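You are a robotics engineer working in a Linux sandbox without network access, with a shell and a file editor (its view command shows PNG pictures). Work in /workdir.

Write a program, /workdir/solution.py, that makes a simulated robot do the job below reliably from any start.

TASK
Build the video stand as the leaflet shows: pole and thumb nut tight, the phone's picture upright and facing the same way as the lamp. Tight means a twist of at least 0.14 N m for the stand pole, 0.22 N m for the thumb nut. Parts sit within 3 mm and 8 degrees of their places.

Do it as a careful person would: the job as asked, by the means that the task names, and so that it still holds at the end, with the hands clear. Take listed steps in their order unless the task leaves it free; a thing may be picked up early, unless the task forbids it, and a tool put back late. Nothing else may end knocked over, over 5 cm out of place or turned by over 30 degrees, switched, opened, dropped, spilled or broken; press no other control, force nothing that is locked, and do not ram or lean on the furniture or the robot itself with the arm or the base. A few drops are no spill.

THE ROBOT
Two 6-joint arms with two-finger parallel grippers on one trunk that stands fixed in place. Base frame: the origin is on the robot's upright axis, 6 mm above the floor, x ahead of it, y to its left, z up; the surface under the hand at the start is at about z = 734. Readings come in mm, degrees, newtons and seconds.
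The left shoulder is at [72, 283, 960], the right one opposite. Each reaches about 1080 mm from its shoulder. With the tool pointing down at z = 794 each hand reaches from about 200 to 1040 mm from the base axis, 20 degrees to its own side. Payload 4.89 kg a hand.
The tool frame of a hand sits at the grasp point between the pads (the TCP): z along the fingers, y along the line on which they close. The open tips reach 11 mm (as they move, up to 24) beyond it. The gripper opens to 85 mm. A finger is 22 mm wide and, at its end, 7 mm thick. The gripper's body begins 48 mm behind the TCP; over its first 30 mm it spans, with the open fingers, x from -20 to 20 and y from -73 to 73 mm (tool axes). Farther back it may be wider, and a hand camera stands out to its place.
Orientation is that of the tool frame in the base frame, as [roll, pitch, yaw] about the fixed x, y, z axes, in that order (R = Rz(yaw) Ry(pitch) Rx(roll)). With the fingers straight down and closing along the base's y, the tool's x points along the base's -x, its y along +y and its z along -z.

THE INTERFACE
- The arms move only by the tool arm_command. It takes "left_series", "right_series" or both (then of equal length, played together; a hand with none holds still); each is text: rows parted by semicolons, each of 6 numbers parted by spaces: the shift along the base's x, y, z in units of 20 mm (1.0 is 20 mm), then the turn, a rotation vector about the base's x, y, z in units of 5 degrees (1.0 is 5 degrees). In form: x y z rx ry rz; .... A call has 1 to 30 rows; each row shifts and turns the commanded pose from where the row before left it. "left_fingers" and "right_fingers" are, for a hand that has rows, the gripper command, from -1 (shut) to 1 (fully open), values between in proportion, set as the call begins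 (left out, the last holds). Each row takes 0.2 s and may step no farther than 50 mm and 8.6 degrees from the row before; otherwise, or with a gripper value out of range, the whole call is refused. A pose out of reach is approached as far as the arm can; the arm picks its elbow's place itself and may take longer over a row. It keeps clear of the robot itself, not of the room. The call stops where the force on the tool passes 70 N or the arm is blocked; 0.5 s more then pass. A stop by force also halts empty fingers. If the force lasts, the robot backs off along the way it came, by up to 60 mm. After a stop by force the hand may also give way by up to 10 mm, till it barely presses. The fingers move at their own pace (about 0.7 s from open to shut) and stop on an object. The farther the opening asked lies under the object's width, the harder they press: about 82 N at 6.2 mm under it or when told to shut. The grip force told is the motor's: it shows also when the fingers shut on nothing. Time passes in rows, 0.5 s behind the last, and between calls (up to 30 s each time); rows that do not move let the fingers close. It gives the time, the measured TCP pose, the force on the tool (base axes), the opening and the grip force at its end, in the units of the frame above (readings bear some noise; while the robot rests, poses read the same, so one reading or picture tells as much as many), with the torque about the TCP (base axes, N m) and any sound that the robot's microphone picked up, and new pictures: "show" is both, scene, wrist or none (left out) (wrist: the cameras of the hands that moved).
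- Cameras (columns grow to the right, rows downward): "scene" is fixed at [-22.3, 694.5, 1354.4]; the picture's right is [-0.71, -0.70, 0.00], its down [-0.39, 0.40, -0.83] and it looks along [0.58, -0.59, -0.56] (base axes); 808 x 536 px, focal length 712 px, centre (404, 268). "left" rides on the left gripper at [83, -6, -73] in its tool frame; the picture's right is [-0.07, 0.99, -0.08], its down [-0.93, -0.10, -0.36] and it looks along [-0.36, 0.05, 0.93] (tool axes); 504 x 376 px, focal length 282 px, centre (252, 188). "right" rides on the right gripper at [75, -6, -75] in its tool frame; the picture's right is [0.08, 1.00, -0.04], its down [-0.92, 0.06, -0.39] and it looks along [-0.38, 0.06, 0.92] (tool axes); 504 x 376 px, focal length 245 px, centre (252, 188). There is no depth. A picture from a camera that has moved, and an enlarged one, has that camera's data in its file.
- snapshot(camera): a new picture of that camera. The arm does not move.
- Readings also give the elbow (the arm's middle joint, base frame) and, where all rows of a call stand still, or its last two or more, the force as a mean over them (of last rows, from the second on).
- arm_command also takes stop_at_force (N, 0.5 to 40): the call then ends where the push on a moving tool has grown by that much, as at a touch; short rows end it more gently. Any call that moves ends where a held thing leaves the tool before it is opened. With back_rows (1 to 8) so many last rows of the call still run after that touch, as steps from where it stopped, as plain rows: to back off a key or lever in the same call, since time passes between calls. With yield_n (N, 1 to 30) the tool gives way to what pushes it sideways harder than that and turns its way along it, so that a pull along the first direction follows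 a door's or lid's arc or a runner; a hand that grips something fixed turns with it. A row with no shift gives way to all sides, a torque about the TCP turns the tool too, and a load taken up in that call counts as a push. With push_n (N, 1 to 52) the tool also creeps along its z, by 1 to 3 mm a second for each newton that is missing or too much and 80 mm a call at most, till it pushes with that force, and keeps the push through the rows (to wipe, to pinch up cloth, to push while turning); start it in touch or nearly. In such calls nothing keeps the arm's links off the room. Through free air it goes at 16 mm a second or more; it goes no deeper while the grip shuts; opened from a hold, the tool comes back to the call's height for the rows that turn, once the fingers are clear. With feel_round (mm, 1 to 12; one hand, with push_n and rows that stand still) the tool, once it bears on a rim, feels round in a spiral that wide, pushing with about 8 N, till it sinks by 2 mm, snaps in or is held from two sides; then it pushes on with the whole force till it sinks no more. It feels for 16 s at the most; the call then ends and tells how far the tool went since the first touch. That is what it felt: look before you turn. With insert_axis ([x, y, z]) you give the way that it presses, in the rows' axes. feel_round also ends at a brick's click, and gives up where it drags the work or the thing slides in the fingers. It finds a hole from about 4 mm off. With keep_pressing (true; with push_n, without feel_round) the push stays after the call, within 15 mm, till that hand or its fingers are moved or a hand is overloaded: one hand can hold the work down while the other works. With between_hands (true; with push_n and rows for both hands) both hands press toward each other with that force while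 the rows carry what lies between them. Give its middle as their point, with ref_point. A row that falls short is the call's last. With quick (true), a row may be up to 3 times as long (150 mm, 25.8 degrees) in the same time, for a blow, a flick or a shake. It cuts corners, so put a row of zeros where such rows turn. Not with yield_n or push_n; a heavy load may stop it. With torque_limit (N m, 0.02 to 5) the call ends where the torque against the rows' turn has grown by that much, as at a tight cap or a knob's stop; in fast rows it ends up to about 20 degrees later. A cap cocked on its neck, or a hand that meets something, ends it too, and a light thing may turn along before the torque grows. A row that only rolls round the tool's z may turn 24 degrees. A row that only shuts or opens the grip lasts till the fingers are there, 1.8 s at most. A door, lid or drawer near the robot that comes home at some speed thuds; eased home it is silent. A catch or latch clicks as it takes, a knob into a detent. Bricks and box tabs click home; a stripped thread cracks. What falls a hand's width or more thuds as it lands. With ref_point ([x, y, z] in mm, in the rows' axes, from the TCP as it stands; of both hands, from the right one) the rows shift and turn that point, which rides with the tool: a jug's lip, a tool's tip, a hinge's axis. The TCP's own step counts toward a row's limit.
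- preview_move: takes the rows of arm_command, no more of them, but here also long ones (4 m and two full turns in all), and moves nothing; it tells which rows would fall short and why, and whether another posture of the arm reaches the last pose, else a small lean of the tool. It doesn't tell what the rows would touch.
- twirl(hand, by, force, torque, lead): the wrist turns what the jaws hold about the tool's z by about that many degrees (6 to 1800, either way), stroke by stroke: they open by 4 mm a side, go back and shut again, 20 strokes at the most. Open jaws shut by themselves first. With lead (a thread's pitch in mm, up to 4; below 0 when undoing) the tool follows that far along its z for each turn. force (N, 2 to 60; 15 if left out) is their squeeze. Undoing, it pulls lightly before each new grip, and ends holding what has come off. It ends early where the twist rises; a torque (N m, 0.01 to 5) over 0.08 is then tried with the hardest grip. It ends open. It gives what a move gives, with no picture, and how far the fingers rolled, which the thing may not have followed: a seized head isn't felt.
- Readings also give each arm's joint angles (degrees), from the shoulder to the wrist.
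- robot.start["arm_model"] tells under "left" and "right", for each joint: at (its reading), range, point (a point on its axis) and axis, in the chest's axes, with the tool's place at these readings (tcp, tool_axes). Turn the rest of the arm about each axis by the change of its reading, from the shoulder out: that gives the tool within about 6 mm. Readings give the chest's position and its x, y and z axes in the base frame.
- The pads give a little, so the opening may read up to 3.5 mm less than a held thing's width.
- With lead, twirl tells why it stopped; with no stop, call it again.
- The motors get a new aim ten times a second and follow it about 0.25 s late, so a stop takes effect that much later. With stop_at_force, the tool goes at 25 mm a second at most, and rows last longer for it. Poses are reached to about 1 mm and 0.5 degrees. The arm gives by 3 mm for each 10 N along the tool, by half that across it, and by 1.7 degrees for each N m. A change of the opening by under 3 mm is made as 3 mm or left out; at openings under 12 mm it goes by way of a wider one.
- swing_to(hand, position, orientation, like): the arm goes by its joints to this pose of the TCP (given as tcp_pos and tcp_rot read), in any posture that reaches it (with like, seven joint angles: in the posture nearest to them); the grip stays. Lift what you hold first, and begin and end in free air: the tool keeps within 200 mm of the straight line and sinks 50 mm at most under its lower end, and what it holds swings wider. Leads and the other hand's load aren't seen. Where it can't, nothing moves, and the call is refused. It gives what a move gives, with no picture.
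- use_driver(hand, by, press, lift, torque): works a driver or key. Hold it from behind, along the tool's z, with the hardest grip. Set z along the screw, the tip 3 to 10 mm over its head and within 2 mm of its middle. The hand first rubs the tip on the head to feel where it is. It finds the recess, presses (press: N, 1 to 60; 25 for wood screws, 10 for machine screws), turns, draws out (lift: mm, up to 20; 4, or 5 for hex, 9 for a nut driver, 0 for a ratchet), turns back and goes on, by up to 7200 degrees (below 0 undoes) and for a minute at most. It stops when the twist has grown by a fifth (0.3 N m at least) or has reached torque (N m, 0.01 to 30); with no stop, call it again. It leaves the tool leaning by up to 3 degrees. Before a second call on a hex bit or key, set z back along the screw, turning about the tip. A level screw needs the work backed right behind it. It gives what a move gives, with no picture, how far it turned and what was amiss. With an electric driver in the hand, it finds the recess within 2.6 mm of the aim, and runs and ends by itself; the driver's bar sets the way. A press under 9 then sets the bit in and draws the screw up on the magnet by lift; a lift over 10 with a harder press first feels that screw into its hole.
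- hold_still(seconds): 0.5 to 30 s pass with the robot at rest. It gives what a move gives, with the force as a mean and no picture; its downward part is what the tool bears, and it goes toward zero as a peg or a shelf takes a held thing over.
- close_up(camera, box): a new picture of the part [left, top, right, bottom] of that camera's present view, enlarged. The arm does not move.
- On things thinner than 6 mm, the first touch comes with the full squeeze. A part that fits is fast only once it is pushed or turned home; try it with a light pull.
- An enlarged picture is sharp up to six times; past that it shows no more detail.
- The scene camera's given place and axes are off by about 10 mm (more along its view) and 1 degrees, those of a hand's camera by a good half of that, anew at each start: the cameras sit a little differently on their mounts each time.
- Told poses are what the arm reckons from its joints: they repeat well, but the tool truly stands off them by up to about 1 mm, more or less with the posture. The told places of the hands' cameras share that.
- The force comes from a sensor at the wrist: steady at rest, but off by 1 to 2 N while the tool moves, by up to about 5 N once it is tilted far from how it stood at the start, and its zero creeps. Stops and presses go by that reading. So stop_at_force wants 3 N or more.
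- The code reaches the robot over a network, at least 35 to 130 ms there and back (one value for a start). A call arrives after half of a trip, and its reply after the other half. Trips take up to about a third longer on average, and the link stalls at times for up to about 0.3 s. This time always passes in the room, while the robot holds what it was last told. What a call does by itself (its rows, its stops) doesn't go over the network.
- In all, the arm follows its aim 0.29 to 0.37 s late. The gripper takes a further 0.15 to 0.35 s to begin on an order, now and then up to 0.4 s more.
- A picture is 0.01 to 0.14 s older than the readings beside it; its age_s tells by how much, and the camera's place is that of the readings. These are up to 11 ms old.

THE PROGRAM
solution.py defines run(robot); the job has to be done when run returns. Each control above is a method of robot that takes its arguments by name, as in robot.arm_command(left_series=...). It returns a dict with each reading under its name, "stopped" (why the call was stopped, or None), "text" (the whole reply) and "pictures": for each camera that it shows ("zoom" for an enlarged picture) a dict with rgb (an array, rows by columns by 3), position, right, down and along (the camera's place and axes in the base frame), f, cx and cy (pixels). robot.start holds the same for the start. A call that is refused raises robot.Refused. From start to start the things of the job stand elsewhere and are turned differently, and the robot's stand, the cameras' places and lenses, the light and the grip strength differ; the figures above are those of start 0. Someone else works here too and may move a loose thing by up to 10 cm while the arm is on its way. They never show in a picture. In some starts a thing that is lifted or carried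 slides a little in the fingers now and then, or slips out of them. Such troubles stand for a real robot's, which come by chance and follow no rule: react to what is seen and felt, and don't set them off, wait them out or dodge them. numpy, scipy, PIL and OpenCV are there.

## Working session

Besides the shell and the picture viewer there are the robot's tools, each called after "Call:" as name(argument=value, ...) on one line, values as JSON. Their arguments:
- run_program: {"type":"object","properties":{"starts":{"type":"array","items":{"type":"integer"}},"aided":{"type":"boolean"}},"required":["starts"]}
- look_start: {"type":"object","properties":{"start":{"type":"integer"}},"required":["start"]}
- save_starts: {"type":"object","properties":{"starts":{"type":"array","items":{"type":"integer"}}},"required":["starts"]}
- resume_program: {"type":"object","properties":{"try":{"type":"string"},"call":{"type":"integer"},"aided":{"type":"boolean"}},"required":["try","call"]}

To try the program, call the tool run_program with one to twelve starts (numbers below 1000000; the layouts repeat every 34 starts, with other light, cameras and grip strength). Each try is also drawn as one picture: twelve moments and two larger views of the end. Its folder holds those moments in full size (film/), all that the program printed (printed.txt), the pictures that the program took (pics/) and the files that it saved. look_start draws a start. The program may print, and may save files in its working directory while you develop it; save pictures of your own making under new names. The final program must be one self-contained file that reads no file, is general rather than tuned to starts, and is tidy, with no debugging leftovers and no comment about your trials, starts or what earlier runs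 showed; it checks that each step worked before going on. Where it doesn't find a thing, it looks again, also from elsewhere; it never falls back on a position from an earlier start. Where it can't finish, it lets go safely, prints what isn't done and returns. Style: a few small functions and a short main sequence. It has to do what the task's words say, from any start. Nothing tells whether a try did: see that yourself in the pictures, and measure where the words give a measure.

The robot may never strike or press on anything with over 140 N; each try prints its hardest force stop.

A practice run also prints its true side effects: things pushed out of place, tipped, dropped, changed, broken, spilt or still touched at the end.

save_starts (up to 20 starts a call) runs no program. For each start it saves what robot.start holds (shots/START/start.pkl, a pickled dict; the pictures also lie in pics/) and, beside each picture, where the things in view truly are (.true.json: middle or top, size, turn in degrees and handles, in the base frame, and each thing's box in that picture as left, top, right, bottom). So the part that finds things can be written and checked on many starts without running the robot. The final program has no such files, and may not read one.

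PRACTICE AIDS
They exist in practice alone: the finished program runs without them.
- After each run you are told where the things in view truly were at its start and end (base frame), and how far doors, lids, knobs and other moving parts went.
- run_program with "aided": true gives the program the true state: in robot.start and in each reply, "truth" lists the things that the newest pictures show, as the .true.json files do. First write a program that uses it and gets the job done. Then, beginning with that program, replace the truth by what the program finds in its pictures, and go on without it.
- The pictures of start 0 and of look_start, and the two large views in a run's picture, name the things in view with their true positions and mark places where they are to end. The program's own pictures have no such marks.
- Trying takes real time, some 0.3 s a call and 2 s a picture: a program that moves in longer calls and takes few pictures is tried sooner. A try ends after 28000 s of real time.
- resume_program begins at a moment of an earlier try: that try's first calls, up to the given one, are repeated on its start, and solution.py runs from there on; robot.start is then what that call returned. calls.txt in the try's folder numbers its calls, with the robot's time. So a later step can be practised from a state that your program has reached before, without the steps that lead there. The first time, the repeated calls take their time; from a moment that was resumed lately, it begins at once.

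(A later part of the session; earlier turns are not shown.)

```bash
cd /workdir && ls && ls src dev && wc -l src/*.py && cat build.sh && cat src/a_geometry.py src/b_parts.py
```

```text
build.sh
dev
pics
runs
shots
solution.py
src
start0
tools
view
dev:
base0.py
board.py
board2.py
cal0.py
core.py
dims.pkl
dims.py
exp.py
exp_common.py
geo0.py
hooks.py
main_survey.py
main_x.py
off.py
rec
t1.py
t2.py
t3.py
t3.sh
t4.py
t5.py

src:
a_geometry.py
b_parts.py
c_arm.py
d_vision.py
e_bench.py
f_search.py
g_plan.py
h_handle.py
  188 src/a_geometry.py
  147 src/b_parts.py
  142 src/c_arm.py
  275 src/d_vision.py
  141 src/e_bench.py
  136 src/f_search.py
   78 src/g_plan.py
   69 src/h_handle.py
 1176 total
#!/bin/bash
# build.sh            -> final program;  build.sh dev [main]  -> with logging hooks (and another main)
cd /workdir
python - "$@" <<'PY'
import sys,glob
files=sorted(glob.glob('src/*.py'))
core="\n\n\n".join(open(f).read().strip("\n") for f in files)+"\n"
open('dev/core.py','w').write(core+"\n\n"+open('dev/hooks.py').read())
out=core
if len(sys.argv)>1:
    for f in ['dev/hooks.py']+[f'dev/{n}.py' for n in sys.argv[2:]]: out+="\n\n"+open(f).read()
open('solution.py','w').write(out)
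compile(out,'solution.py','exec')
PY
"""Builds the live video stand in the order of its leaflet.

The hand cameras find each part by matching a model of it to their pictures. Grips and paths are chosen for their
clearance, a part is measured again in the hand above its seat, and every step is checked by camera or by force.
Lengths are in mm, angles in degrees and forces in N; a pose is a 4 x 4 matrix, in the base frame unless said.
"""
from dataclasses import dataclass, replace
from functools import cached_property, lru_cache
from itertools import pairwise, product

import cv2
import numpy as np
from numpy.linalg import inv, norm
from scipy import ndimage
from scipy.spatial import ConvexHull, KDTree
from scipy.spatial.transform import Rotation


class Setback(Exception):
    """A step did not go as planned."""


# ---------------------------------------------------------------- geometry

X, Y, Z = np.eye(3)


def pose(shift=(0, 0, 0), turn=(0, 0, 0)):
    matrix = np.eye(4)
    matrix[:3, :3] = cv2.Rodrigues(np.radians(turn))[0]
    matrix[:3, 3] = shift
    return matrix


def put(frame, points):
    return points @ frame[:3, :3].T + frame[:3, 3]


def unit(vectors):
    return vectors / (norm(vectors, axis=-1, keepdims=True) + 1e-12)


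def turn_between(start, end):
    """The rotation vector that turns one pose into the other."""
    return Rotation.from_matrix(end[:3, :3] @ start[:3, :3].T).as_rotvec(degrees=True)


def angle_between(a, b):
    return np.degrees(np.arccos(np.clip(unit(a) @ unit(b), -1, 1)))


def alike(a, b, distance, angle):
    return norm(a[:3, 3] - b[:3, 3]) < distance and norm(turn_between(a, b)) < angle


def heading(frame):
    return np.degrees(np.arctan2(frame[1, 0], frame[0, 0]))


def turned(frame, turn, pivot):
    return pose(pivot, turn) @ pose(-pivot) @ frame


def line(start, end, step=45):
    """Poses on the straight way to the end, each within one row of the one before."""
    shift, turn = end[:3, 3] - start[:3, 3], turn_between(start, end)
    count = int(max(norm(shift) / step, norm(turn) / 8)) + 1
    return [pose(shift * t) @ turned(start, turn * t, start[:3, 3]) for t in np.arange(1, count + 1) / count]


def in_rows(stations):
    """A path through the stations in as few rows as the arm takes."""
    kept = [stations[0]]
    for here, after in pairwise(stations[1:]):
        if len(line(kept[-1], after)) > 2:
            kept.append(here)
    return [tool for a, b in pairwise(kept + stations[-1:]) for tool in line(a, b)]


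def best_first(scored):
    return sorted(scored, key=lambda item: -item[0])


def thinned(items, most):
    return items if len(items) <= most else items[np.linspace(0, len(items) - 1, most).astype(int)]


def box(x, y, z, at=(0, 0)):
    """The corners of a box; x and y are half widths or ranges, z is a range."""
    spans = [(-span, span) if np.isscalar(span) else span for span in (x, y, z)]
    return np.array(list(product(*spans)), float) + (*at, 0)


def rod(*rings, at=(0, 0)):
    """The corners of a round body, from rings of (radius, height)."""
    a = np.linspace(0, 2 * np.pi, 4 * int(2.5 * np.sqrt(rings[0][0])), endpoint=False)
    return np.vstack([np.c_[r * np.cos(a), r * np.sin(a), z + 0 * a] for r, z in rings]) + (*at, 0)


def patch(x, y, z, at=(0, 0)):
    return box(x, y, (z - 0.01, z + 0.02), at)


def spot(radius, z, at=(0, 0)):
    return rod((radius, z - 0.01), (radius, z + 0.02), at=at)


class Shape:
    """A body made of convex solids, each given as (colour, corners)."""

    def __init__(self, *solids):
        self.colours = [colour for colour, _ in solids]
        self.hulls = [ConvexHull(corners) for _, corners in solids]
        self.steps = [np.clip(np.ptp(corners, axis=0).max() / 60, 1.5, 6) for _, corners in solids]
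        planes = [np.unique(hull.equations.round(5), axis=0) for hull in self.hulls]
        self.planes = np.vstack(planes)
        self.firsts = np.cumsum([0] + [len(p) for p in planes[:-1]])
        self.corners = np.vstack([corners for _, corners in solids])
        self.middle = (self.corners.min(0) + self.corners.max(0)) / 2
        self.radius = norm(self.corners - self.middle, axis=1).max()

    @cached_property
    def edges(self):
        """Samples along the edges: points, tangents, the normals of the two faces that meet there, and colours."""
        samples = []
        for hull, step, colour in zip(self.hulls, self.steps, self.colours):
            for (face, k), other in np.ndenumerate(hull.neighbors):
                normals = hull.equations[[face, other], :3]
                a, b = hull.points[np.delete(hull.simplices[face], k)]
                if other > face and normals[0] @ normals[1] < 0.9999 and norm(b - a) > 0.3:
                    count = max(1, round(norm(b - a) / step))
                    samples += [(a + (b - a) * (i + 0.5) / count, unit(b - a), *normals, colour) for i in range(count)]
        return [np.array(column) for column in zip(*samples)]

    @cached_property
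    def skin(self):
        """Samples of the outer faces: points, normals and colours."""
        random, samples, colours = np.random.default_rng(0), [], []
        for hull, step, colour in zip(self.hulls, self.steps, self.colours):
            a, b, c = hull.points[hull.simplices.T]
            areas = norm(np.cross(b - a, c - a), axis=1)
            faces = random.choice(len(areas), int(hull.area / step ** 2 / 3), p=areas / areas.sum())
            points = np.einsum("nk,nkj->nj", random.dirichlet((1, 1, 1), len(faces)), hull.points[hull.simplices[faces]])
            samples.append(np.c_[points, hull.equations[faces, :3]])
            colours += [colour] * len(faces)
        points, normals = np.hsplit(np.vstack(samples), 2)
        outer = self.gap(points + 0.005 * normals) > 0
        return points[outer], normals[outer], np.array(colours)[outer]

    @cached_property
    def cloud(self):
        """Evenly spread points that stand for the body in clearance checks."""
        points = np.vstack([self.corners, self.edges[0], self.skin[0]])
        return points[np.unique((points / 3).round(), axis=0, return_index=True)[1]]

    def gap(self, points):
        """How far each point lies outside the body."""
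        heights = self.planes[:, :3] @ points.T + self.planes[:, 3:]
        return np.min([rows.max(0) for rows in np.split(heights, self.firsts[1:])], axis=0)

    def hides(self, points, eye):
        """Whether the body lies between each point and the eye; the eye's own housing does not count."""
        near = points @ self.planes[:, :3].T + self.planes[:, 3]
        drop = near - (self.planes[:, :3] @ eye + self.planes[:, 3]) + 1e-9
        crossing = near / drop
        enters = np.maximum.reduceat(np.where(drop > 0, crossing, 0), self.firsts, axis=1)
        leaves = np.minimum.reduceat(np.where(drop < 0, crossing, 1), self.firsts, axis=1)
        return (enters < np.minimum(leaves, 1 - 25 / norm(points - eye, axis=1, keepdims=True))).any(1)

    def seen_edges(self, eye, most):
        """Points on the edges that show from the eye, the way out across each and, on the outline, the colour within."""
        points, _, left, right, _ = self.edges
        a, b = ((eye - points) * left).sum(1) > 0, ((eye - points) * right).sum(1) > 0
        chosen = thinned(np.flatnonzero((a != b) | (a & ((left * right).sum(1) < 0.6))), most)
        chosen = chosen[~self.hides(points[chosen] + 0.1 * (left[chosen] + right[chosen]), eye)]
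        points, tangents, left, right, colours = (column[chosen] for column in self.edges)
        across = unit(np.cross(tangents, points - eye))
        across *= np.sign((across * (left + right)).sum(1, keepdims=True) + 1e-9)
        return points, across, np.where(self.hides(2 * (points + across) - eye, eye), ANY, colours)

    def seen_skin(self, eye, most):
        """Points and colours of the coloured faces that show from the eye."""
        points, normals, colours = self.skin
        facing = thinned(np.flatnonzero(((unit(eye - points) * normals).sum(1) > 0.3) & (colours != ANY)), most)
        facing = facing[~self.hides(points[facing] + 0.1 * normals[facing], eye)]
        return points[facing], colours[facing]


# ---------------------------------------------------------------- the parts
# Each model has its origin under its middle or peg, z up and -y to the front. All of a set share one size factor.

DARK, PALE, BEIGE, BLUE, RED, YELLOW, GREEN, ANY = range(8)
ROUND = 15      # the step in which a round part's turn about its own axis is tried
BOARD_HALF, BOARD_TOP = np.array([330, 150]), 12
PEG = box(5.9, 5.9, (0, 11))
BAR_SOCKETS = (-105, 0), (105, 0), (0, -48)
BOARD_SOCKETS = (-268, 90), (-178, 90), (-228, 5), (168, 5), (230, 5)


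@dataclass(frozen=True)
class Grip:
    point: tuple            # lies between the pads
    width: float
    yaws: tuple             # lines on which the fingers may close; 0 is the part's x
    depths: tuple           # how far the tips may reach past the point, best first
    squeeze: float = 8      # how far under the width the fingers are told to go
    roll: float = 0         # 90 where the fingers close along the part's z instead of its y


@dataclass(frozen=True)
class Kind:
    shape: Shape                # the colour of its first solid is what the search goes by
    symmetry: int = 360         # the turn about z after which it looks the same
    rests: tuple = ((0, 0),)    # the tilts about x and y in which it lies still
    grips: tuple = ()
    depth: float = 0            # how far it sinks into or over its seat
    torque: float = 0           # N m to screw it tight with, if it has a thread


def rounded(x, y, z, radius):
    """A plate in the x-z plane with round corners."""
    cuts = radius * (1 - np.sin(np.radians([0, 30, 60, 90])))
    return np.vstack([box(x - a, y, (z[0] + b, z[1] - b)) for a, b in zip(cuts, cuts[::-1])])


ALL_ROUND = tuple(range(0, 180, ROUND))
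ON_ANY_SIDE = (0, 0), (90, 0), (180, 0)

BOARD = Kind(Shape(
    (BEIGE, box(*BOARD_HALF, (0, BOARD_TOP))), (ANY, rod((16, 12), (16, 24), at=(292, 5))),
    (ANY, box(23.5, 11.6, (12, 24), (232, -70))), (ANY, box(72.6, 11.8, (12, 26), (232, 94))),
    (ANY, box(36.5, 7, (12, 24), (168, -110))), *[(ANY, box(15.5, 15.5, (12, 23.5), at)) for at in BOARD_SOCKETS],
    *[(ANY, patch(7.3, 7.3, 23.5, at)) for at in BOARD_SOCKETS]))
BOARD_OUTLINE = Kind(Shape((BEIGE, np.r_[box(*BOARD_HALF, (5, 11.8)), box(*BOARD_HALF - 0.2, (5, 12))])))
LEAFLET = Kind(Shape(
    (RED, spot(9.7, 0.04, (105.5, 45.4))), (YELLOW, spot(9.7, 0.04, (167.5, 45.4))), (DARK, spot(34.2, 0, (105.5, 45.4))),
    (ANY, box(210, (0, 297), (-2, 0)))), rests=((60, 0),))
FOOT = Kind(Shape(
    (DARK, rod((58, 2), (58, 12), (54, 16))), (ANY, rod((4, 16), (4, 26), (3, 28)))), ROUND)
POLE = Kind(Shape(
    (DARK, rod((13.1, 22), (13.1, 50))), (PALE, rod((13, 0), (13, 22))), (PALE, rod((13, 50), (13, 58), (12, 59))),
    (ANY, rod((4, 59), (4, 80), (3, 81)))), ROUND, ((0, 0), (90, 0)),
    (Grip((0, 0, 38), 26, ALL_ROUND, (12, 6, 2)),), depth=12, torque=0.24)
BAR = Kind(Shape(
    (DARK, rounded(123, (0, 12), (-16, 16), 6)[:, [0, 2, 1]]), (DARK, box(10, (-38, -16), (0, 12))),
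    (ANY, box(10, (-58, -38), (0, 12))), (ANY, spot(4.2, 12)),
    *[(ANY, patch(half, half, 12, at)) for at in BAR_SOCKETS for half in (10, 7.2)]),
    grips=tuple(Grip((x, 0, 6), 32, (90,), (4,)) for x in (26, -26, 45, -45)), depth=22)
NUT = Kind(Shape(
    (RED, rod((15.9, 4), (15.9, 16))), (RED, rod((10, 0), (10, 4))), (ANY, spot(4.3, 16))), ROUND, (*ON_ANY_SIDE, (28, 0)),
    (Grip((0, 0, 10), 31, ALL_ROUND, (7, 4, 1)),), depth=10, torque=0.33)
RISER = Kind(Shape(
    (BLUE, box(10, 10, (11, 39.5))), (BLUE, PEG), (ANY, patch(7.25, 7.25, 39.5))), 90, ON_ANY_SIDE,
    (Grip((0, 0, 28), 20, (0, 90), (10, 5, 1)),), depth=11)
CRADLE = Kind(Shape(
    (DARK, box(70.4, 8.55, (11, 31.6))), (DARK, PEG), (DARK, patch(67.8, 6, 31.6))), 180, (*ON_ANY_SIDE, (50, 0), (0, 9)),
    (*[Grip((x, 0, 21.3), 17.1, (90,), (7, 3)) for x in (0, 20, -20)],
     *[Grip((x, 0, 21.3), 20.6, (90,), (6, 2), roll=90) for x in (30, -30, 45, -45)]), depth=11)
HOLDER = Kind(Shape(
    (RED, rod((14, 14), (14, 35), (8, 11))), (RED, PEG), (ANY, spot(11.9, 35))), 90, (*ON_ANY_SIDE, (60, 0), (44, 44)),
    (Grip((0, 0, 25), 28, ALL_ROUND, (9, 5, 2)),), depth=11)
LAMP = Kind(Shape(
    (DARK, box(21, (6, 23.7), (14, 40))), (DARK, box(35, 6, (14, 60))), (DARK, box(35, (-13, 23.7), (11, 14))),
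    (DARK, PEG), (DARK, patch(19.6, (7.4, 22.5), 40)), (PALE, box(29.3, (-6.02, -5.99), (17.5, 57.5))),
    *[(DARK, box(4, (-13, -10.5), (14, 60), (x, 0))) for x in (31, -31)],
    *[(DARK, box(1.7, (-10.5, -6), (14, 58), (x, 0))) for x in (33.3, -33.3)]),
    rests=((0, 0), (21, 0), (-31, 0), (93, 0), (-90, 0), (-131, 0), (180, 0), (0, 21), (0, -21), (0, 90), (0, -90)),
    grips=(Grip((0, 0, 40), 70, (0,), (10, 5, 0)), Grip((0, 0, 52), 12, (90,), (9,))), depth=11)
MICROPHONE = Kind(Shape(
    (DARK, rod((10, 1), (10, 44))), (PALE, rod((10, 44), (10, 62), (8, 65)))), ROUND, ON_ANY_SIDE,
    (Grip((0, 0, 48), 20, ALL_ROUND, (10, 5, 1)),), depth=18)
BATTERY = Kind(Shape(
    (GREEN, np.r_[box(17.7, 5, (50, 57)), box(16.7, 6, (50, 57)), box(16.7, 5, (50, 58))]),
    (ANY, np.r_[box(17.7, 5, (0, 50)), box(16.7, 6, (0, 50))])), 180, (*ON_ANY_SIDE, (0, 90)),
    (Grip((0, 0, 46), 35.4, (0,), (6, 2, -1.5)), Grip((0, 0, 46), 12, (90,), (8, -1.5))), depth=26)
DIFFUSER = Kind(Shape(
    (YELLOW, np.r_[box(31, 1.5, (3, 54)), box(28, 1.5, (0, 57))])), 180, ((0, 0), (90, 0)),
    (Grip((0, 0, 51), 3, (90,), (3,)),), depth=46)
WINDSCREEN = Kind(Shape(
    (YELLOW, rod((16.5, 0), (16.5, 29), (13, 34), (6, 37)))), ROUND, (*ON_ANY_SIDE, (28, 0)),
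    (Grip((0, 0, 25), 33, ALL_ROUND, (8, 4), squeeze=4),), depth=20)
PHONE = Kind(Shape(
    (GREEN, rounded(66, 4.2, (0, 64), 7)), (ANY, box(62, (-4.22, -4.19), (3, 61)))), 180, ((0, 0), (90, 0), (-90, 0)),
    (Grip((0, 0, 50), 8.4, (90,), (10,), squeeze=4),), depth=17)


@dataclass(eq=False)
class Thing:
    name: str
    kind: Kind
    parent: "Thing" = None      # what it is fitted to
    seat: tuple = None          # where its origin then lies on that
    play: int = 360             # the step of the turns about z in which it may sit there
    pose: np.ndarray = None     # None while its place is not known
    size: float = 1.0
    fitted: bool = False

    @property
    def shape(self):
        return self.kind.shape

    @property
    def frame(self):
        """Takes points of the model to the base frame."""
        return self.pose * (self.size, self.size, self.size, 1)

    @property
    def middle(self):
        return put(self.frame, self.shape.middle)

    def seats(self):
        """All poses in which it sits properly on its parent."""
        return [self.parent.pose @ pose(np.multiply(self.seat, self.size), Z * turn) for turn in range(0, 360, self.play)]


def kit():
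    """The parts in the leaflet's order."""
    foot = Thing("stand foot", FOOT, fitted=True)
    pole = Thing("stand pole", POLE, foot, (0, 0, 16), ROUND)
    bar = Thing("cross bar", BAR, pole, (0, 0, 59), ROUND)
    nut = Thing("thumb nut", NUT, pole, (0, 0, 71), ROUND)
    lamp_riser = Thing("lamp's riser", RISER, bar, (*BAR_SOCKETS[0], 1), 90)
    mic_riser = Thing("microphone's riser", RISER, bar, (*BAR_SOCKETS[1], 1), 90)
    cradle = Thing("phone cradle", CRADLE, bar, (*BAR_SOCKETS[2], 1), 180)
    holder = Thing("microphone holder", HOLDER, mic_riser, (0, 0, 28.5), 90)
    lamp = Thing("video lamp", LAMP, lamp_riser, (0, 0, 28.5))
    microphone = Thing("microphone", MICROPHONE, holder, (0, 0, 17), ROUND)
    diffuser = Thing("amber diffuser", DIFFUSER, lamp, (0, -8.2, 14), 180)
    battery = Thing("lamp battery", BATTERY, lamp, (0, 15, 14), 180)
    windscreen = Thing("windscreen", WINDSCREEN, microphone, (0, 0, 45), ROUND)
    phone = Thing("demo phone", PHONE, cradle, (0, 0, 14.5))
    return [foot, pole, bar, nut, lamp_riser, mic_riser, cradle, holder, lamp, microphone, diffuser, battery,
            windscreen, phone]
```

```bash
cd /workdir && cat src/c_arm.py src/d_vision.py
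```

```text
# ---------------------------------------------------------------- the arms

OPEN = 85
LINK_RADIUS = 62


def tip_reach(opening):
    """How far the finger tips reach beyond the TCP; they swing forward as they shut."""
    return np.sqrt(57 ** 2 - (opening / 2 - 5.2) ** 2) - 32.3


@lru_cache(maxsize=None)
def hand_shape(*openings):
    """The room that the hand takes, in the tool frame, as its fingers move between these openings."""
    def finger(opening):
        y, z = opening / 2, tip_reach(opening)
        return [np.r_[box(11, (y, y + 7), (z - 38, z - 3)), box(8, (y, y + 7), (z - 38, z))],
                box(8, (y + 7, y + 14), (z - 38, z - 5)),
                np.r_[box(20, (y + 1, y + 18), (z - 52, z - 36)), box(15, (y + 1, y + 34), (z - 58, z - 42)),
                      box(20, (y / 3, 57 + y / 2), (-90, -66))]]
    links = [np.vstack(corners) for corners in zip(*map(finger, openings))]
    body = [box(22, 44, (-100, -46)), rod((42, -310), (42, -96))[::4], box((-58, -30), 22, (-122, -76)),
            box((64, 106), 25, (-122, -74)), box((30, 80), 15, (-130, -102))]
    return Shape(*[(DARK, corners) for corners in links + [link * (1, -1, 1) for link in links] + body])


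def camera_pose(picture):
    axes = np.array([picture["right"], picture["down"], picture["along"]]).T
    return pose(picture["position"], Rotation.from_matrix(axes).as_rotvec(degrees=True))


class Arm:
    def __init__(self, robot, side):
        start = robot.start
        self.robot, self.side, self.sign = robot, side, 1 if side == "left" else -1
        self.model = {key: np.array(value, float) for key, value in start["arm_model"][side].items()}
        self.chest = pose(start["chest position"])
        self.aim = None             # the commanded pose, from which the next rows count
        self.load = None            # the thing in the fingers
        self.hold = None            # its pose in the tool frame
        self.barred = []            # poses that it has turned out not to reach
        self.read(start)
        self.mount = inv(self.tool) @ camera_pose(start["pictures"][side])
        self.focal = start["pictures"][side]["f"]
        self.mount_error = np.eye(4)
        self.white = None           # the camera's colour cast

    @property
    def hand(self):
        return hand_shape(round(self.opening))

    @property
    def busy(self):
        return self.load is not None

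    @property
    def bodies(self):
        """The hand and its load, each with its frame on the tool."""
        return [(self.hand, np.eye(4))] + ([(self.load.shape, inv(self.tool) @ self.load.frame)] if self.load else [])

    def read(self, reply):
        position, angles, joints, force, self.opening = (reply[f"{self.side}_{key}"] for key in (
            "tcp_pos", "tcp_rot", "joint angles", "wrist_force", "opening"))
        self.tool = pose(position, Rotation.from_euler("xyz", angles, degrees=True).as_rotvec(degrees=True))
        self.joints, self.force = np.array(joints), np.array(force)
        if self.aim is None or reply["stopped"] or not self.near(self.aim):
            self.aim = self.tool
        if self.load:
            self.load.pose = self.tool @ self.hold
        return reply

    def near(self, goal):
        return alike(self.tool, goal, 4, 2)

    def follow(self, poses, opening=None, **options):
        """Runs the tool through these poses, a row each."""
        if opening is not None:
            options[f"{self.side}_fingers"] = float(np.clip(2 * opening / OPEN - 1, -1, 1))
        for first in range(0, len(poses), 30):
            part = poses[first:first + 30]
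            rows = [np.r_[(b[:3, 3] - a[:3, 3]) / 20, turn_between(a, b) / 5] for a, b in zip([self.aim] + part, part)]
            series = "; ".join(" ".join(f"{value:.5f}" for value in row) for row in rows)
            self.aim = part[-1]
            reply = self.read(self.robot.arm_command(**{f"{self.side}_series": series}, **options))
            if self.aim is not part[-1]:
                break
        return reply

    def move(self, goal, step=45, **options):
        return self.follow(line(self.aim, goal, step) + [goal], **options)

    def reach(self, goal, step=45):
        """Moves to the goal and takes up what the joints' play leaves of the way."""
        self.move(goal, step)
        for _ in range(3):
            if self.near(goal) and norm(goal[:2, 3] - self.tool[:2, 3]) > 0.3:
                self.move(pose((goal - self.tool)[:3, 3] * (0.8, 0.8, 0)) @ self.aim)

    def fingers(self, opening):
        return self.follow([self.aim], opening)

    def forward(self, joints):
        """The tool's pose, and a point on each joint's axis with that axis."""
        frame, points, axes = self.chest, [], []
        for point, axis, angle in zip(self.model["point"], self.model["axis"], joints - self.model["at"]):
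            points.append(put(frame, point))
            axes.append(frame[:3, :3] @ axis)
            joint = pose(point, axis * angle)
            joint[:3, 3] -= joint[:3, :3] @ point
            frame = frame @ joint
        tool = frame @ pose(self.model["tcp"])
        tool[:3, :3] = tool[:3, :3] @ self.model["tool_axes"].T
        return tool, np.array(points), np.array(axes)

    def solve(self, goal, seed=None):
        """Joint angles that reach the goal in the arm's usual posture, well within their ranges, or None."""
        if seed is None and any(alike(goal, barred, 45, 20) for barred in self.barred):
            return None
        joints = np.array(self.model["at"] if seed is None else seed)
        for _ in range(25):
            tool, points, axes = self.forward(joints)
            error = np.r_[goal[:3, 3] - tool[:3, 3], 300 * cv2.Rodrigues(goal[:3, :3] @ tool[:3, :3].T)[0][:, 0]]
            if norm(error) < 1:
                if seed is None:
                    joints[6] = (joints[6] + 180) % 360 - 180
                low, high = self.model["range"].T
                within = ((joints > low + 7) & (joints < high - 7)) | (low == high)
                return joints if within.all() and 20 < joints[5] < 160 and joints[3] > 15 else None
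            jacobian = np.r_[np.cross(axes, tool[:3, 3] - points).T, 300 * axes.T]
            step = np.degrees(np.linalg.solve(jacobian.T @ jacobian + 10 * np.eye(7), jacobian.T @ error))
            joints += step * min(1, 30 / np.abs(step).max())
        return None

    def links(self, joints):
        """Centres of balls that cover the arm from the shoulder to the wrist."""
        _, points, axes = self.forward(joints)
        shoulder, elbow, wrist, knuckle = points[[1, 3, 4, 5]]
        beside = elbow + axes[1] * ((shoulder - elbow) @ axes[1])
        chain = [shoulder, beside, elbow, wrist, knuckle, points[6] + axes[6] * ((knuckle - points[6]) @ axes[6])]
        return np.vstack([np.linspace(a, b, int(norm(b - a) / 45) + 2) for a, b in zip(chain, chain[1:])])


# ---------------------------------------------------------------- seeing

PICTURE = np.array([504, 376])
DIRECTIONS = 8


def ramp(value, low, high):
    return np.clip((value - low) / (high - low), 0, 1)


def colour_cast(image):
    """The colour of grey in a picture: that of its bright pixels, the yellowish ones aside."""
    pixels = image.reshape(-1, 3)[::7] + 1.0
    pixels = pixels[(pixels.sum(1) > np.median(pixels.sum(1)) * 0.8) & (pixels.max(1) < 250)]
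    blueness = pixels[:, 2] / pixels.sum(1)
    grey = pixels[blueness > np.percentile(blueness, 60)]
    return np.median(grey / grey.mean(1, keepdims=True), axis=0)


def joined(first, second):
    """Two tiles one above the other, evened out in brightness along their seam."""
    gain = np.sqrt(np.median((first[-1].sum(1) + 1.0) / (second[0].sum(1) + 1.0)))
    return np.vstack([first / gain, second * gain])


def in_sight(points, eye, bodies):
    """Whether each point is behind none of the bodies, given as (shape, frame)."""
    shown, rays = np.ones(len(points), bool), unit(points - eye)
    for shape, frame in bodies:
        middle = put(frame, shape.middle) - eye
        passing = shown & (middle @ middle - (rays @ middle) ** 2 < shape.radius ** 2)
        if passing.any():
            shown[passing] = ~shape.hides(put(inv(frame), (points - 1.5 * rays)[passing]), put(inv(frame), eye))
    return shown


class View:
    """A hand camera's picture, with the camera's place and both hands as they stood."""

    def __init__(self, arm, picture, image, distance, hands):
        self.arm, self.hands = arm, hands
        self.told, self.focal = camera_pose(picture), picture["f"]
        self.centre = np.array([picture["cx"], picture["cy"]]) - 0.5
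        self.image = np.ascontiguousarray((image / arm.white).clip(0, 255).round(), np.uint8)
        self.grain = distance / self.focal      # mm for each pixel
        self.nudge = np.zeros(3)                # what is left of the camera's error in this one picture
        self.blurred = lru_cache(maxsize=3)(lambda sigma: cv2.GaussianBlur(self.image, (0, 0), sigma))

    @property
    def pose(self):
        return self.told @ self.arm.mount_error @ pose(self.nudge)

    @property
    def eye(self):
        return self.pose[:3, 3]

    def project(self, points):
        local = put(inv(self.pose), points)
        return local[..., :2] / np.maximum(local[..., 2:], 1) * self.focal + self.centre

    def frames(self, pixels):
        return ((pixels > 2) & (pixels < np.array(self.image.shape[1::-1]) - 3)).all(-1)

    def shows(self, points, others):
        """Whether the points are in the picture and not behind a hand or one of the other things."""
        bodies = self.hands + [(thing.shape, thing.frame) for thing in others]
        return self.frames(self.project(points)) & in_sight(points, self.eye, bodies)

    @cached_property
    def clear(self):
        """The pixels that the hands leave free."""
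        rows, columns = np.mgrid[4:self.image.shape[0]:8, 4:self.image.shape[1]:8]
        rays = np.c_[(np.c_[columns.ravel(), rows.ravel()] - self.centre) / self.focal, np.ones(rows.size)]
        free = self.shows(put(self.pose, rays * self.grain * self.focal), []).reshape(rows.shape)
        return cv2.resize(cv2.erode(free.astype(np.uint8), np.ones((3, 3))), self.image.shape[1::-1]) > 0

    @cached_property
    def colours(self):
        """For each of the parts' colours, how well each pixel has it, from 0 to 1."""
        hue, saturation, value = cv2.split(cv2.cvtColor(self.blurred(0.8) + np.float32(4), cv2.COLOR_RGB2HSV))
        value = value / np.percentile(value[::4, ::4], 85)

        def tint(middle, spread, least):
            off = np.abs((hue - middle + 180) % 360 - 180)
            return ramp(off, spread + 4, spread) * ramp(saturation, least - 0.06, least + 0.04) * ramp(value, 0.08, 0.16)
        tints = [tint(220, 20, 0.45), tint(-3, 19, 0.5), tint(44, 21, 0.4), tint(155, 40, 0.25)]
        plain = 1 - np.max(tints, axis=0)
        beige = tint(45, 35, 0.11) * ramp(value, 0.3, 0.45) * plain
        return np.stack([ramp(value, 0.68, 0.48) * plain, ramp(value, 0.35, 0.55) * plain, beige, *tints]).astype(np.float16)

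    @cached_property
    def evidence(self):
        """The colour maps and, after them, a map for each direction of how near an edge is; from -100 to 100."""
        image = self.blurred(max(0.8, 0.5 / self.grain))
        slope_x, slope_y = (cv2.Sobel(image, cv2.CV_32F, *order, scale=0.25) for order in ((1, 0), (0, 1)))
        scale, width = max(1, 0.6 / self.grain) / (image.mean(2) + 40), 2 * round(1.5 / self.grain) + 1
        maps = list(self.colours)
        for angle in np.arange(DIRECTIONS) * np.pi / DIRECTIONS:
            slope = cv2.addWeighted(slope_x, np.cos(angle), slope_y, np.sin(angle), 0)
            power = np.einsum("ijk,ijk->ij", slope, slope)
            aligned = power / (np.einsum("ijk,ijk->ij", slope_x, slope_x) + np.einsum("ijk,ijk->ij", slope_y, slope_y) + 1)
            strength = aligned ** 3 * power / (power + (0.2 / scale) ** 2)
            maps.append(cv2.blur(cv2.dilate(strength, np.ones((width, width))), (width, width)))
        return np.stack([((layer * 200 - 100) * self.clear).astype(np.int8) for layer in maps])

    def sample(self, layers, pixels):
        columns, rows = np.moveaxis(pixels.round().astype(int), -1, 0)
        _, height, width = self.evidence.shape
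        return self.evidence[layers, rows.clip(0, height - 1), columns.clip(0, width - 1)] * self.frames(pixels)

    def unexplained(self, colour, points, others):
        """Whether each point shows the colour where none of the other things would give it."""
        known = np.zeros(self.image.shape[:2], np.uint8)
        for thing in filter(self.covers, others):
            for own, hull in zip(thing.shape.colours, thing.shape.hulls):
                if own in (colour, ANY):
                    corners = self.project(put(thing.frame, hull.points)).clip(-1e4, 1e4).round().astype(np.int32)
                    cv2.fillConvexPoly(known, cv2.convexHull(corners), 1)
        pixels = self.project(points)
        known = ndimage.map_coordinates(cv2.dilate(known, np.ones((7, 7))), pixels.T[::-1], order=0)
        return (self.sample(colour, pixels) > 0) & (known == 0)

    def agreement(self, thing, places, origin):
        """A quick score for the thing, shifted from the origin to each of the places."""
        eye, shifts = put(inv(thing.frame), self.eye), (self.project(places) - self.project(origin))[:, None]
        (edges, across, _), (skin, colours) = thing.shape.seen_edges(eye, 110), thing.shape.seen_skin(eye, 70)
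        pixels = self.project(put(thing.frame, edges))
        right, down = (self.project(put(thing.frame, edges + across)) - pixels).T
        directions = ANY + np.round(np.arctan2(down, right) / np.pi * DIRECTIONS).astype(int) % DIRECTIONS
        return sum(self.sample(layers, at + shifts).sum(1) / max(1, len(layers))
                   for layers, at in [(directions, pixels), (colours, self.project(put(thing.frame, skin)))])

    def has(self, colours, pixels):
        """How well each pixel has its colour."""
        columns, rows = np.moveaxis(pixels.round().astype(int), -1, 0)
        _, height, width = self.colours.shape
        return self.colours[colours % ANY, rows.clip(0, height - 1), columns.clip(0, width - 1)].astype(float)

    def nearest_edges(self, points, across, colours, reach):
        """For points on a model's edges: how far off the pictured edge is, and how much it counts."""
        reach = max(reach, 3 * self.grain)
        steps, stride = np.linspace(-reach, reach, 25), reach / 12 / self.grain
        pixels = self.project(points[:, None] + across[:, None] * steps[:, None]).astype(np.float32)
        profile = cv2.remap(self.blurred(max(0.7, round(0.6 * stride, 1))), pixels, None, cv2.INTER_CUBIC,
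                            borderMode=cv2.BORDER_REPLICATE).astype(float)
        slope = norm(profile[:, 2:] - profile[:, :-2], axis=2) / min(1, stride)
        before, here, after = slope[:, :-2], slope[:, 1:-1], slope[:, 2:]
        contrast = (here / (profile[:, 2:-2].mean(2) + 40)) ** 2
        weights = ((here >= before) & (here > after)) * contrast / (contrast + 0.06)
        weights *= np.exp(-(1.5 * steps[2:-2] / reach) ** 2)
        aside = unit(pixels[:, -1:] - pixels[:, :1]) * (2 + stride)
        within, beyond = (self.has(colours[:, None], pixels[:, 2:-2] + way * aside) for way in (-1, 1))
        weights *= np.where(colours[:, None] == ANY, 0.7, (0.1 + 0.9 * within) * (1 - 0.7 * beyond * (colours[:, None] != PALE)))
        best = np.arange(len(points)), weights.argmax(1)
        between = np.clip(0.5 * (before - after)[best] / ((before - 2 * here + after)[best] - 1e-6), -1, 1)
        return steps[best[1] + 2] + between * reach / 12, weights[best]

    def outline(self, thing, others, reach):
        """The thing's edge points that show here and the way across each, with what nearest_edges tells about them."""
        points, across, colours = thing.shape.seen_edges(put(inv(thing.frame), self.eye), 700)
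        points, across = put(thing.frame, points), across @ thing.pose[:3, :3].T
        shown = self.shows(points, [other for other in others if other.name != thing.name])
        if not shown.any():
            return np.zeros((0, 3)), np.zeros((0, 3)), np.zeros(0), np.zeros(0)
        return (points[shown], across[shown], *self.nearest_edges(points[shown], across[shown], colours[shown], reach))

    def covers(self, thing):
        """The share of the thing that lies within the picture."""
        return self.frames(self.project(put(thing.frame, thinned(thing.shape.cloud, 80)))).mean()


def fit(groups, views, others, reaches, calibrate=False, level=()):
    """Moves each group of things as one until their edges lie on the pictured ones, in ever finer rounds.

    With calibrate, the cameras' mounts and the size of the first thing are found as well. Groups whose first thing is
    among the level ones keep their tilt.
    """
    arms = list(dict.fromkeys(view.arm for view in views))
    sizes = [6] * len(groups) + [3] * len(views) + [6] * len(arms) + [1]
    keys = [id(item) for item in (*groups, *views, *arms)] + ["size"]
    slots = dict(zip(keys, np.split(np.arange(sum(sizes)), np.cumsum(sizes))))

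    def motion(points, across, pivot):
        return np.c_[across, np.radians(np.cross(points - pivot, across))]

    for reach in reaches:
        blocks, offsets, weights = [np.zeros((0, sum(sizes)))], [[]], [[]]
        for view, group in product(views, groups):
            for thing in filter(view.covers, group):
                points, across, offset, weight = view.outline(thing, others, reach)
                block, axes = np.zeros((len(points), sum(sizes))), view.pose[:3, :3]
                block[:, slots[id(group)]] = motion(points, across, group[0].middle)
                block[:, slots[id(view)]] = -across @ axes
                if calibrate:
                    block[:, slots[id(view.arm)]] = -motion(points, across, view.eye) @ np.kron(np.eye(2), axes)
                    block[:, -1] = (thing is groups[0][0]) * (across * (points - thing.pose[:3, 3])).sum(1) / 300
                blocks.append(block), offsets.append(offset), weights.append(weight)
        stiffness, pull = np.full(sum(sizes), 0.02), np.zeros(sum(sizes))
        for view in views:
            stiffness[slots[id(view)]], pull[slots[id(view)]] = 8, -8 * view.nudge
        for group in groups:
            stiffness[slots[id(group)][3:5]] += 1e6 * (group[0] in level)
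        step = robust_step(np.vstack(blocks), np.concatenate(offsets), np.concatenate(weights), stiffness, pull, reach)
        for group in groups:
            (shift, turn), pivot = step[slots[id(group)]].reshape(2, 3), group[0].middle
            for thing in group:
                thing.pose = pose(shift) @ turned(thing.pose, turn, pivot)
        for view in views:
            view.nudge = view.nudge + step[slots[id(view)]]
        for arm in arms:
            arm.mount_error = arm.mount_error @ pose(*step[slots[id(arm)]].reshape(2, 3))
        groups[0][0].size *= 1 + step[-1] / 300
    scores = [likeness(group[0], views, others) for group in groups]
    for view in views:
        view.nudge = np.zeros(3)
    return scores


def robust_step(jacobian, offsets, weights, stiffness, pull, reach):
    """Damped least squares that pays less and less heed to stray offsets."""
    step = np.zeros(len(stiffness))
    for spread in (0.8, 0.5, 0.3, 0.25, 0.25):
        weighted = jacobian.T * weights / (1 + ((offsets - jacobian @ step) / (spread * reach)) ** 2) ** 2
        step = np.linalg.solve(weighted @ jacobian + np.diag(stiffness), weighted @ offsets + pull)
    return step


def likeness(thing, views, others):
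    """How well the pictures bear out the thing's pose, by its edges and colours, from 0 to 1."""
    edges, colours = [], []
    others = [other for other in others if other.name != thing.name]
    for view in views:
        if view.covers(thing):
            edges += list(view.outline(thing, others, 1.5)[3])
            points, expected = thing.shape.seen_skin(put(inv(thing.frame), view.eye), 300)
            points = put(thing.frame, points)
            shown = view.shows(points, others)
            colours += list(view.has(expected[shown], view.project(points[shown])))
    return np.mean(edges) * np.mean(colours) if min(len(edges), len(colours)) > 15 else 0.0


def coloured(colour, views, grid):
    """Which points of the grid have the colour from most sides."""
    points = grid.reshape(-1, 3)
    left = np.arange(len(points))
    agree, differ = np.zeros((2, len(points)), int)
    for view in views:
        votes = view.sample(colour, view.project(points[left]))
        agree[left] += votes > 0
        differ[left] += votes < 0
        left = left[differ[left] <= len(views) / 3]
    return ((agree >= 2) & (agree >= 1.5 * differ + 1)).reshape(grid.shape[:3])


def blobs(colour, views, grid, chosen, others):
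    """Clumps of the chosen points whose colour the known things don't account for, largest first."""
    fresh = np.zeros(chosen.shape, int)
    fresh[chosen] = sum(view.unexplained(colour, grid[chosen], others).astype(int) for view in views)
    labels, points = ndimage.label(fresh >= 2)[0][fresh >= 2], grid[fresh >= 2]
    return sorted((points[labels == label] for label in np.unique(labels)), key=len, reverse=True)


def guesses(thing, tilt, views, places):
    """The thing at rest in this tilt, turned and placed in the two ways that match the pictures best, with scores."""
    anchor, middle, ranked = thing.shape.hulls[0].points.mean(0), places.mean(0), []
    upright = tilt[0] % 180 == 0 and tilt[1] == 0
    for yaw in range(0, thing.kind.symmetry if upright else 360, 5 if thing.shape.radius > 65 else ROUND):
        attitude = pose(turn=Z * yaw) @ pose(turn=(*tilt, 0))
        height = -put(attitude, thing.shape.corners - anchor)[:, 2].min() * thing.size * Z
        guess = replace(thing, pose=pose(middle + height) @ attitude @ pose(-anchor * thing.size))
        score = sum(view.agreement(guess, places + height, middle + height) for view in views) + np.zeros(len(places))
        ranked.append((score.max(), replace(thing, pose=pose(places[score.argmax()] - middle) @ guess.pose)))
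    return best_first(ranked)[:2]
```

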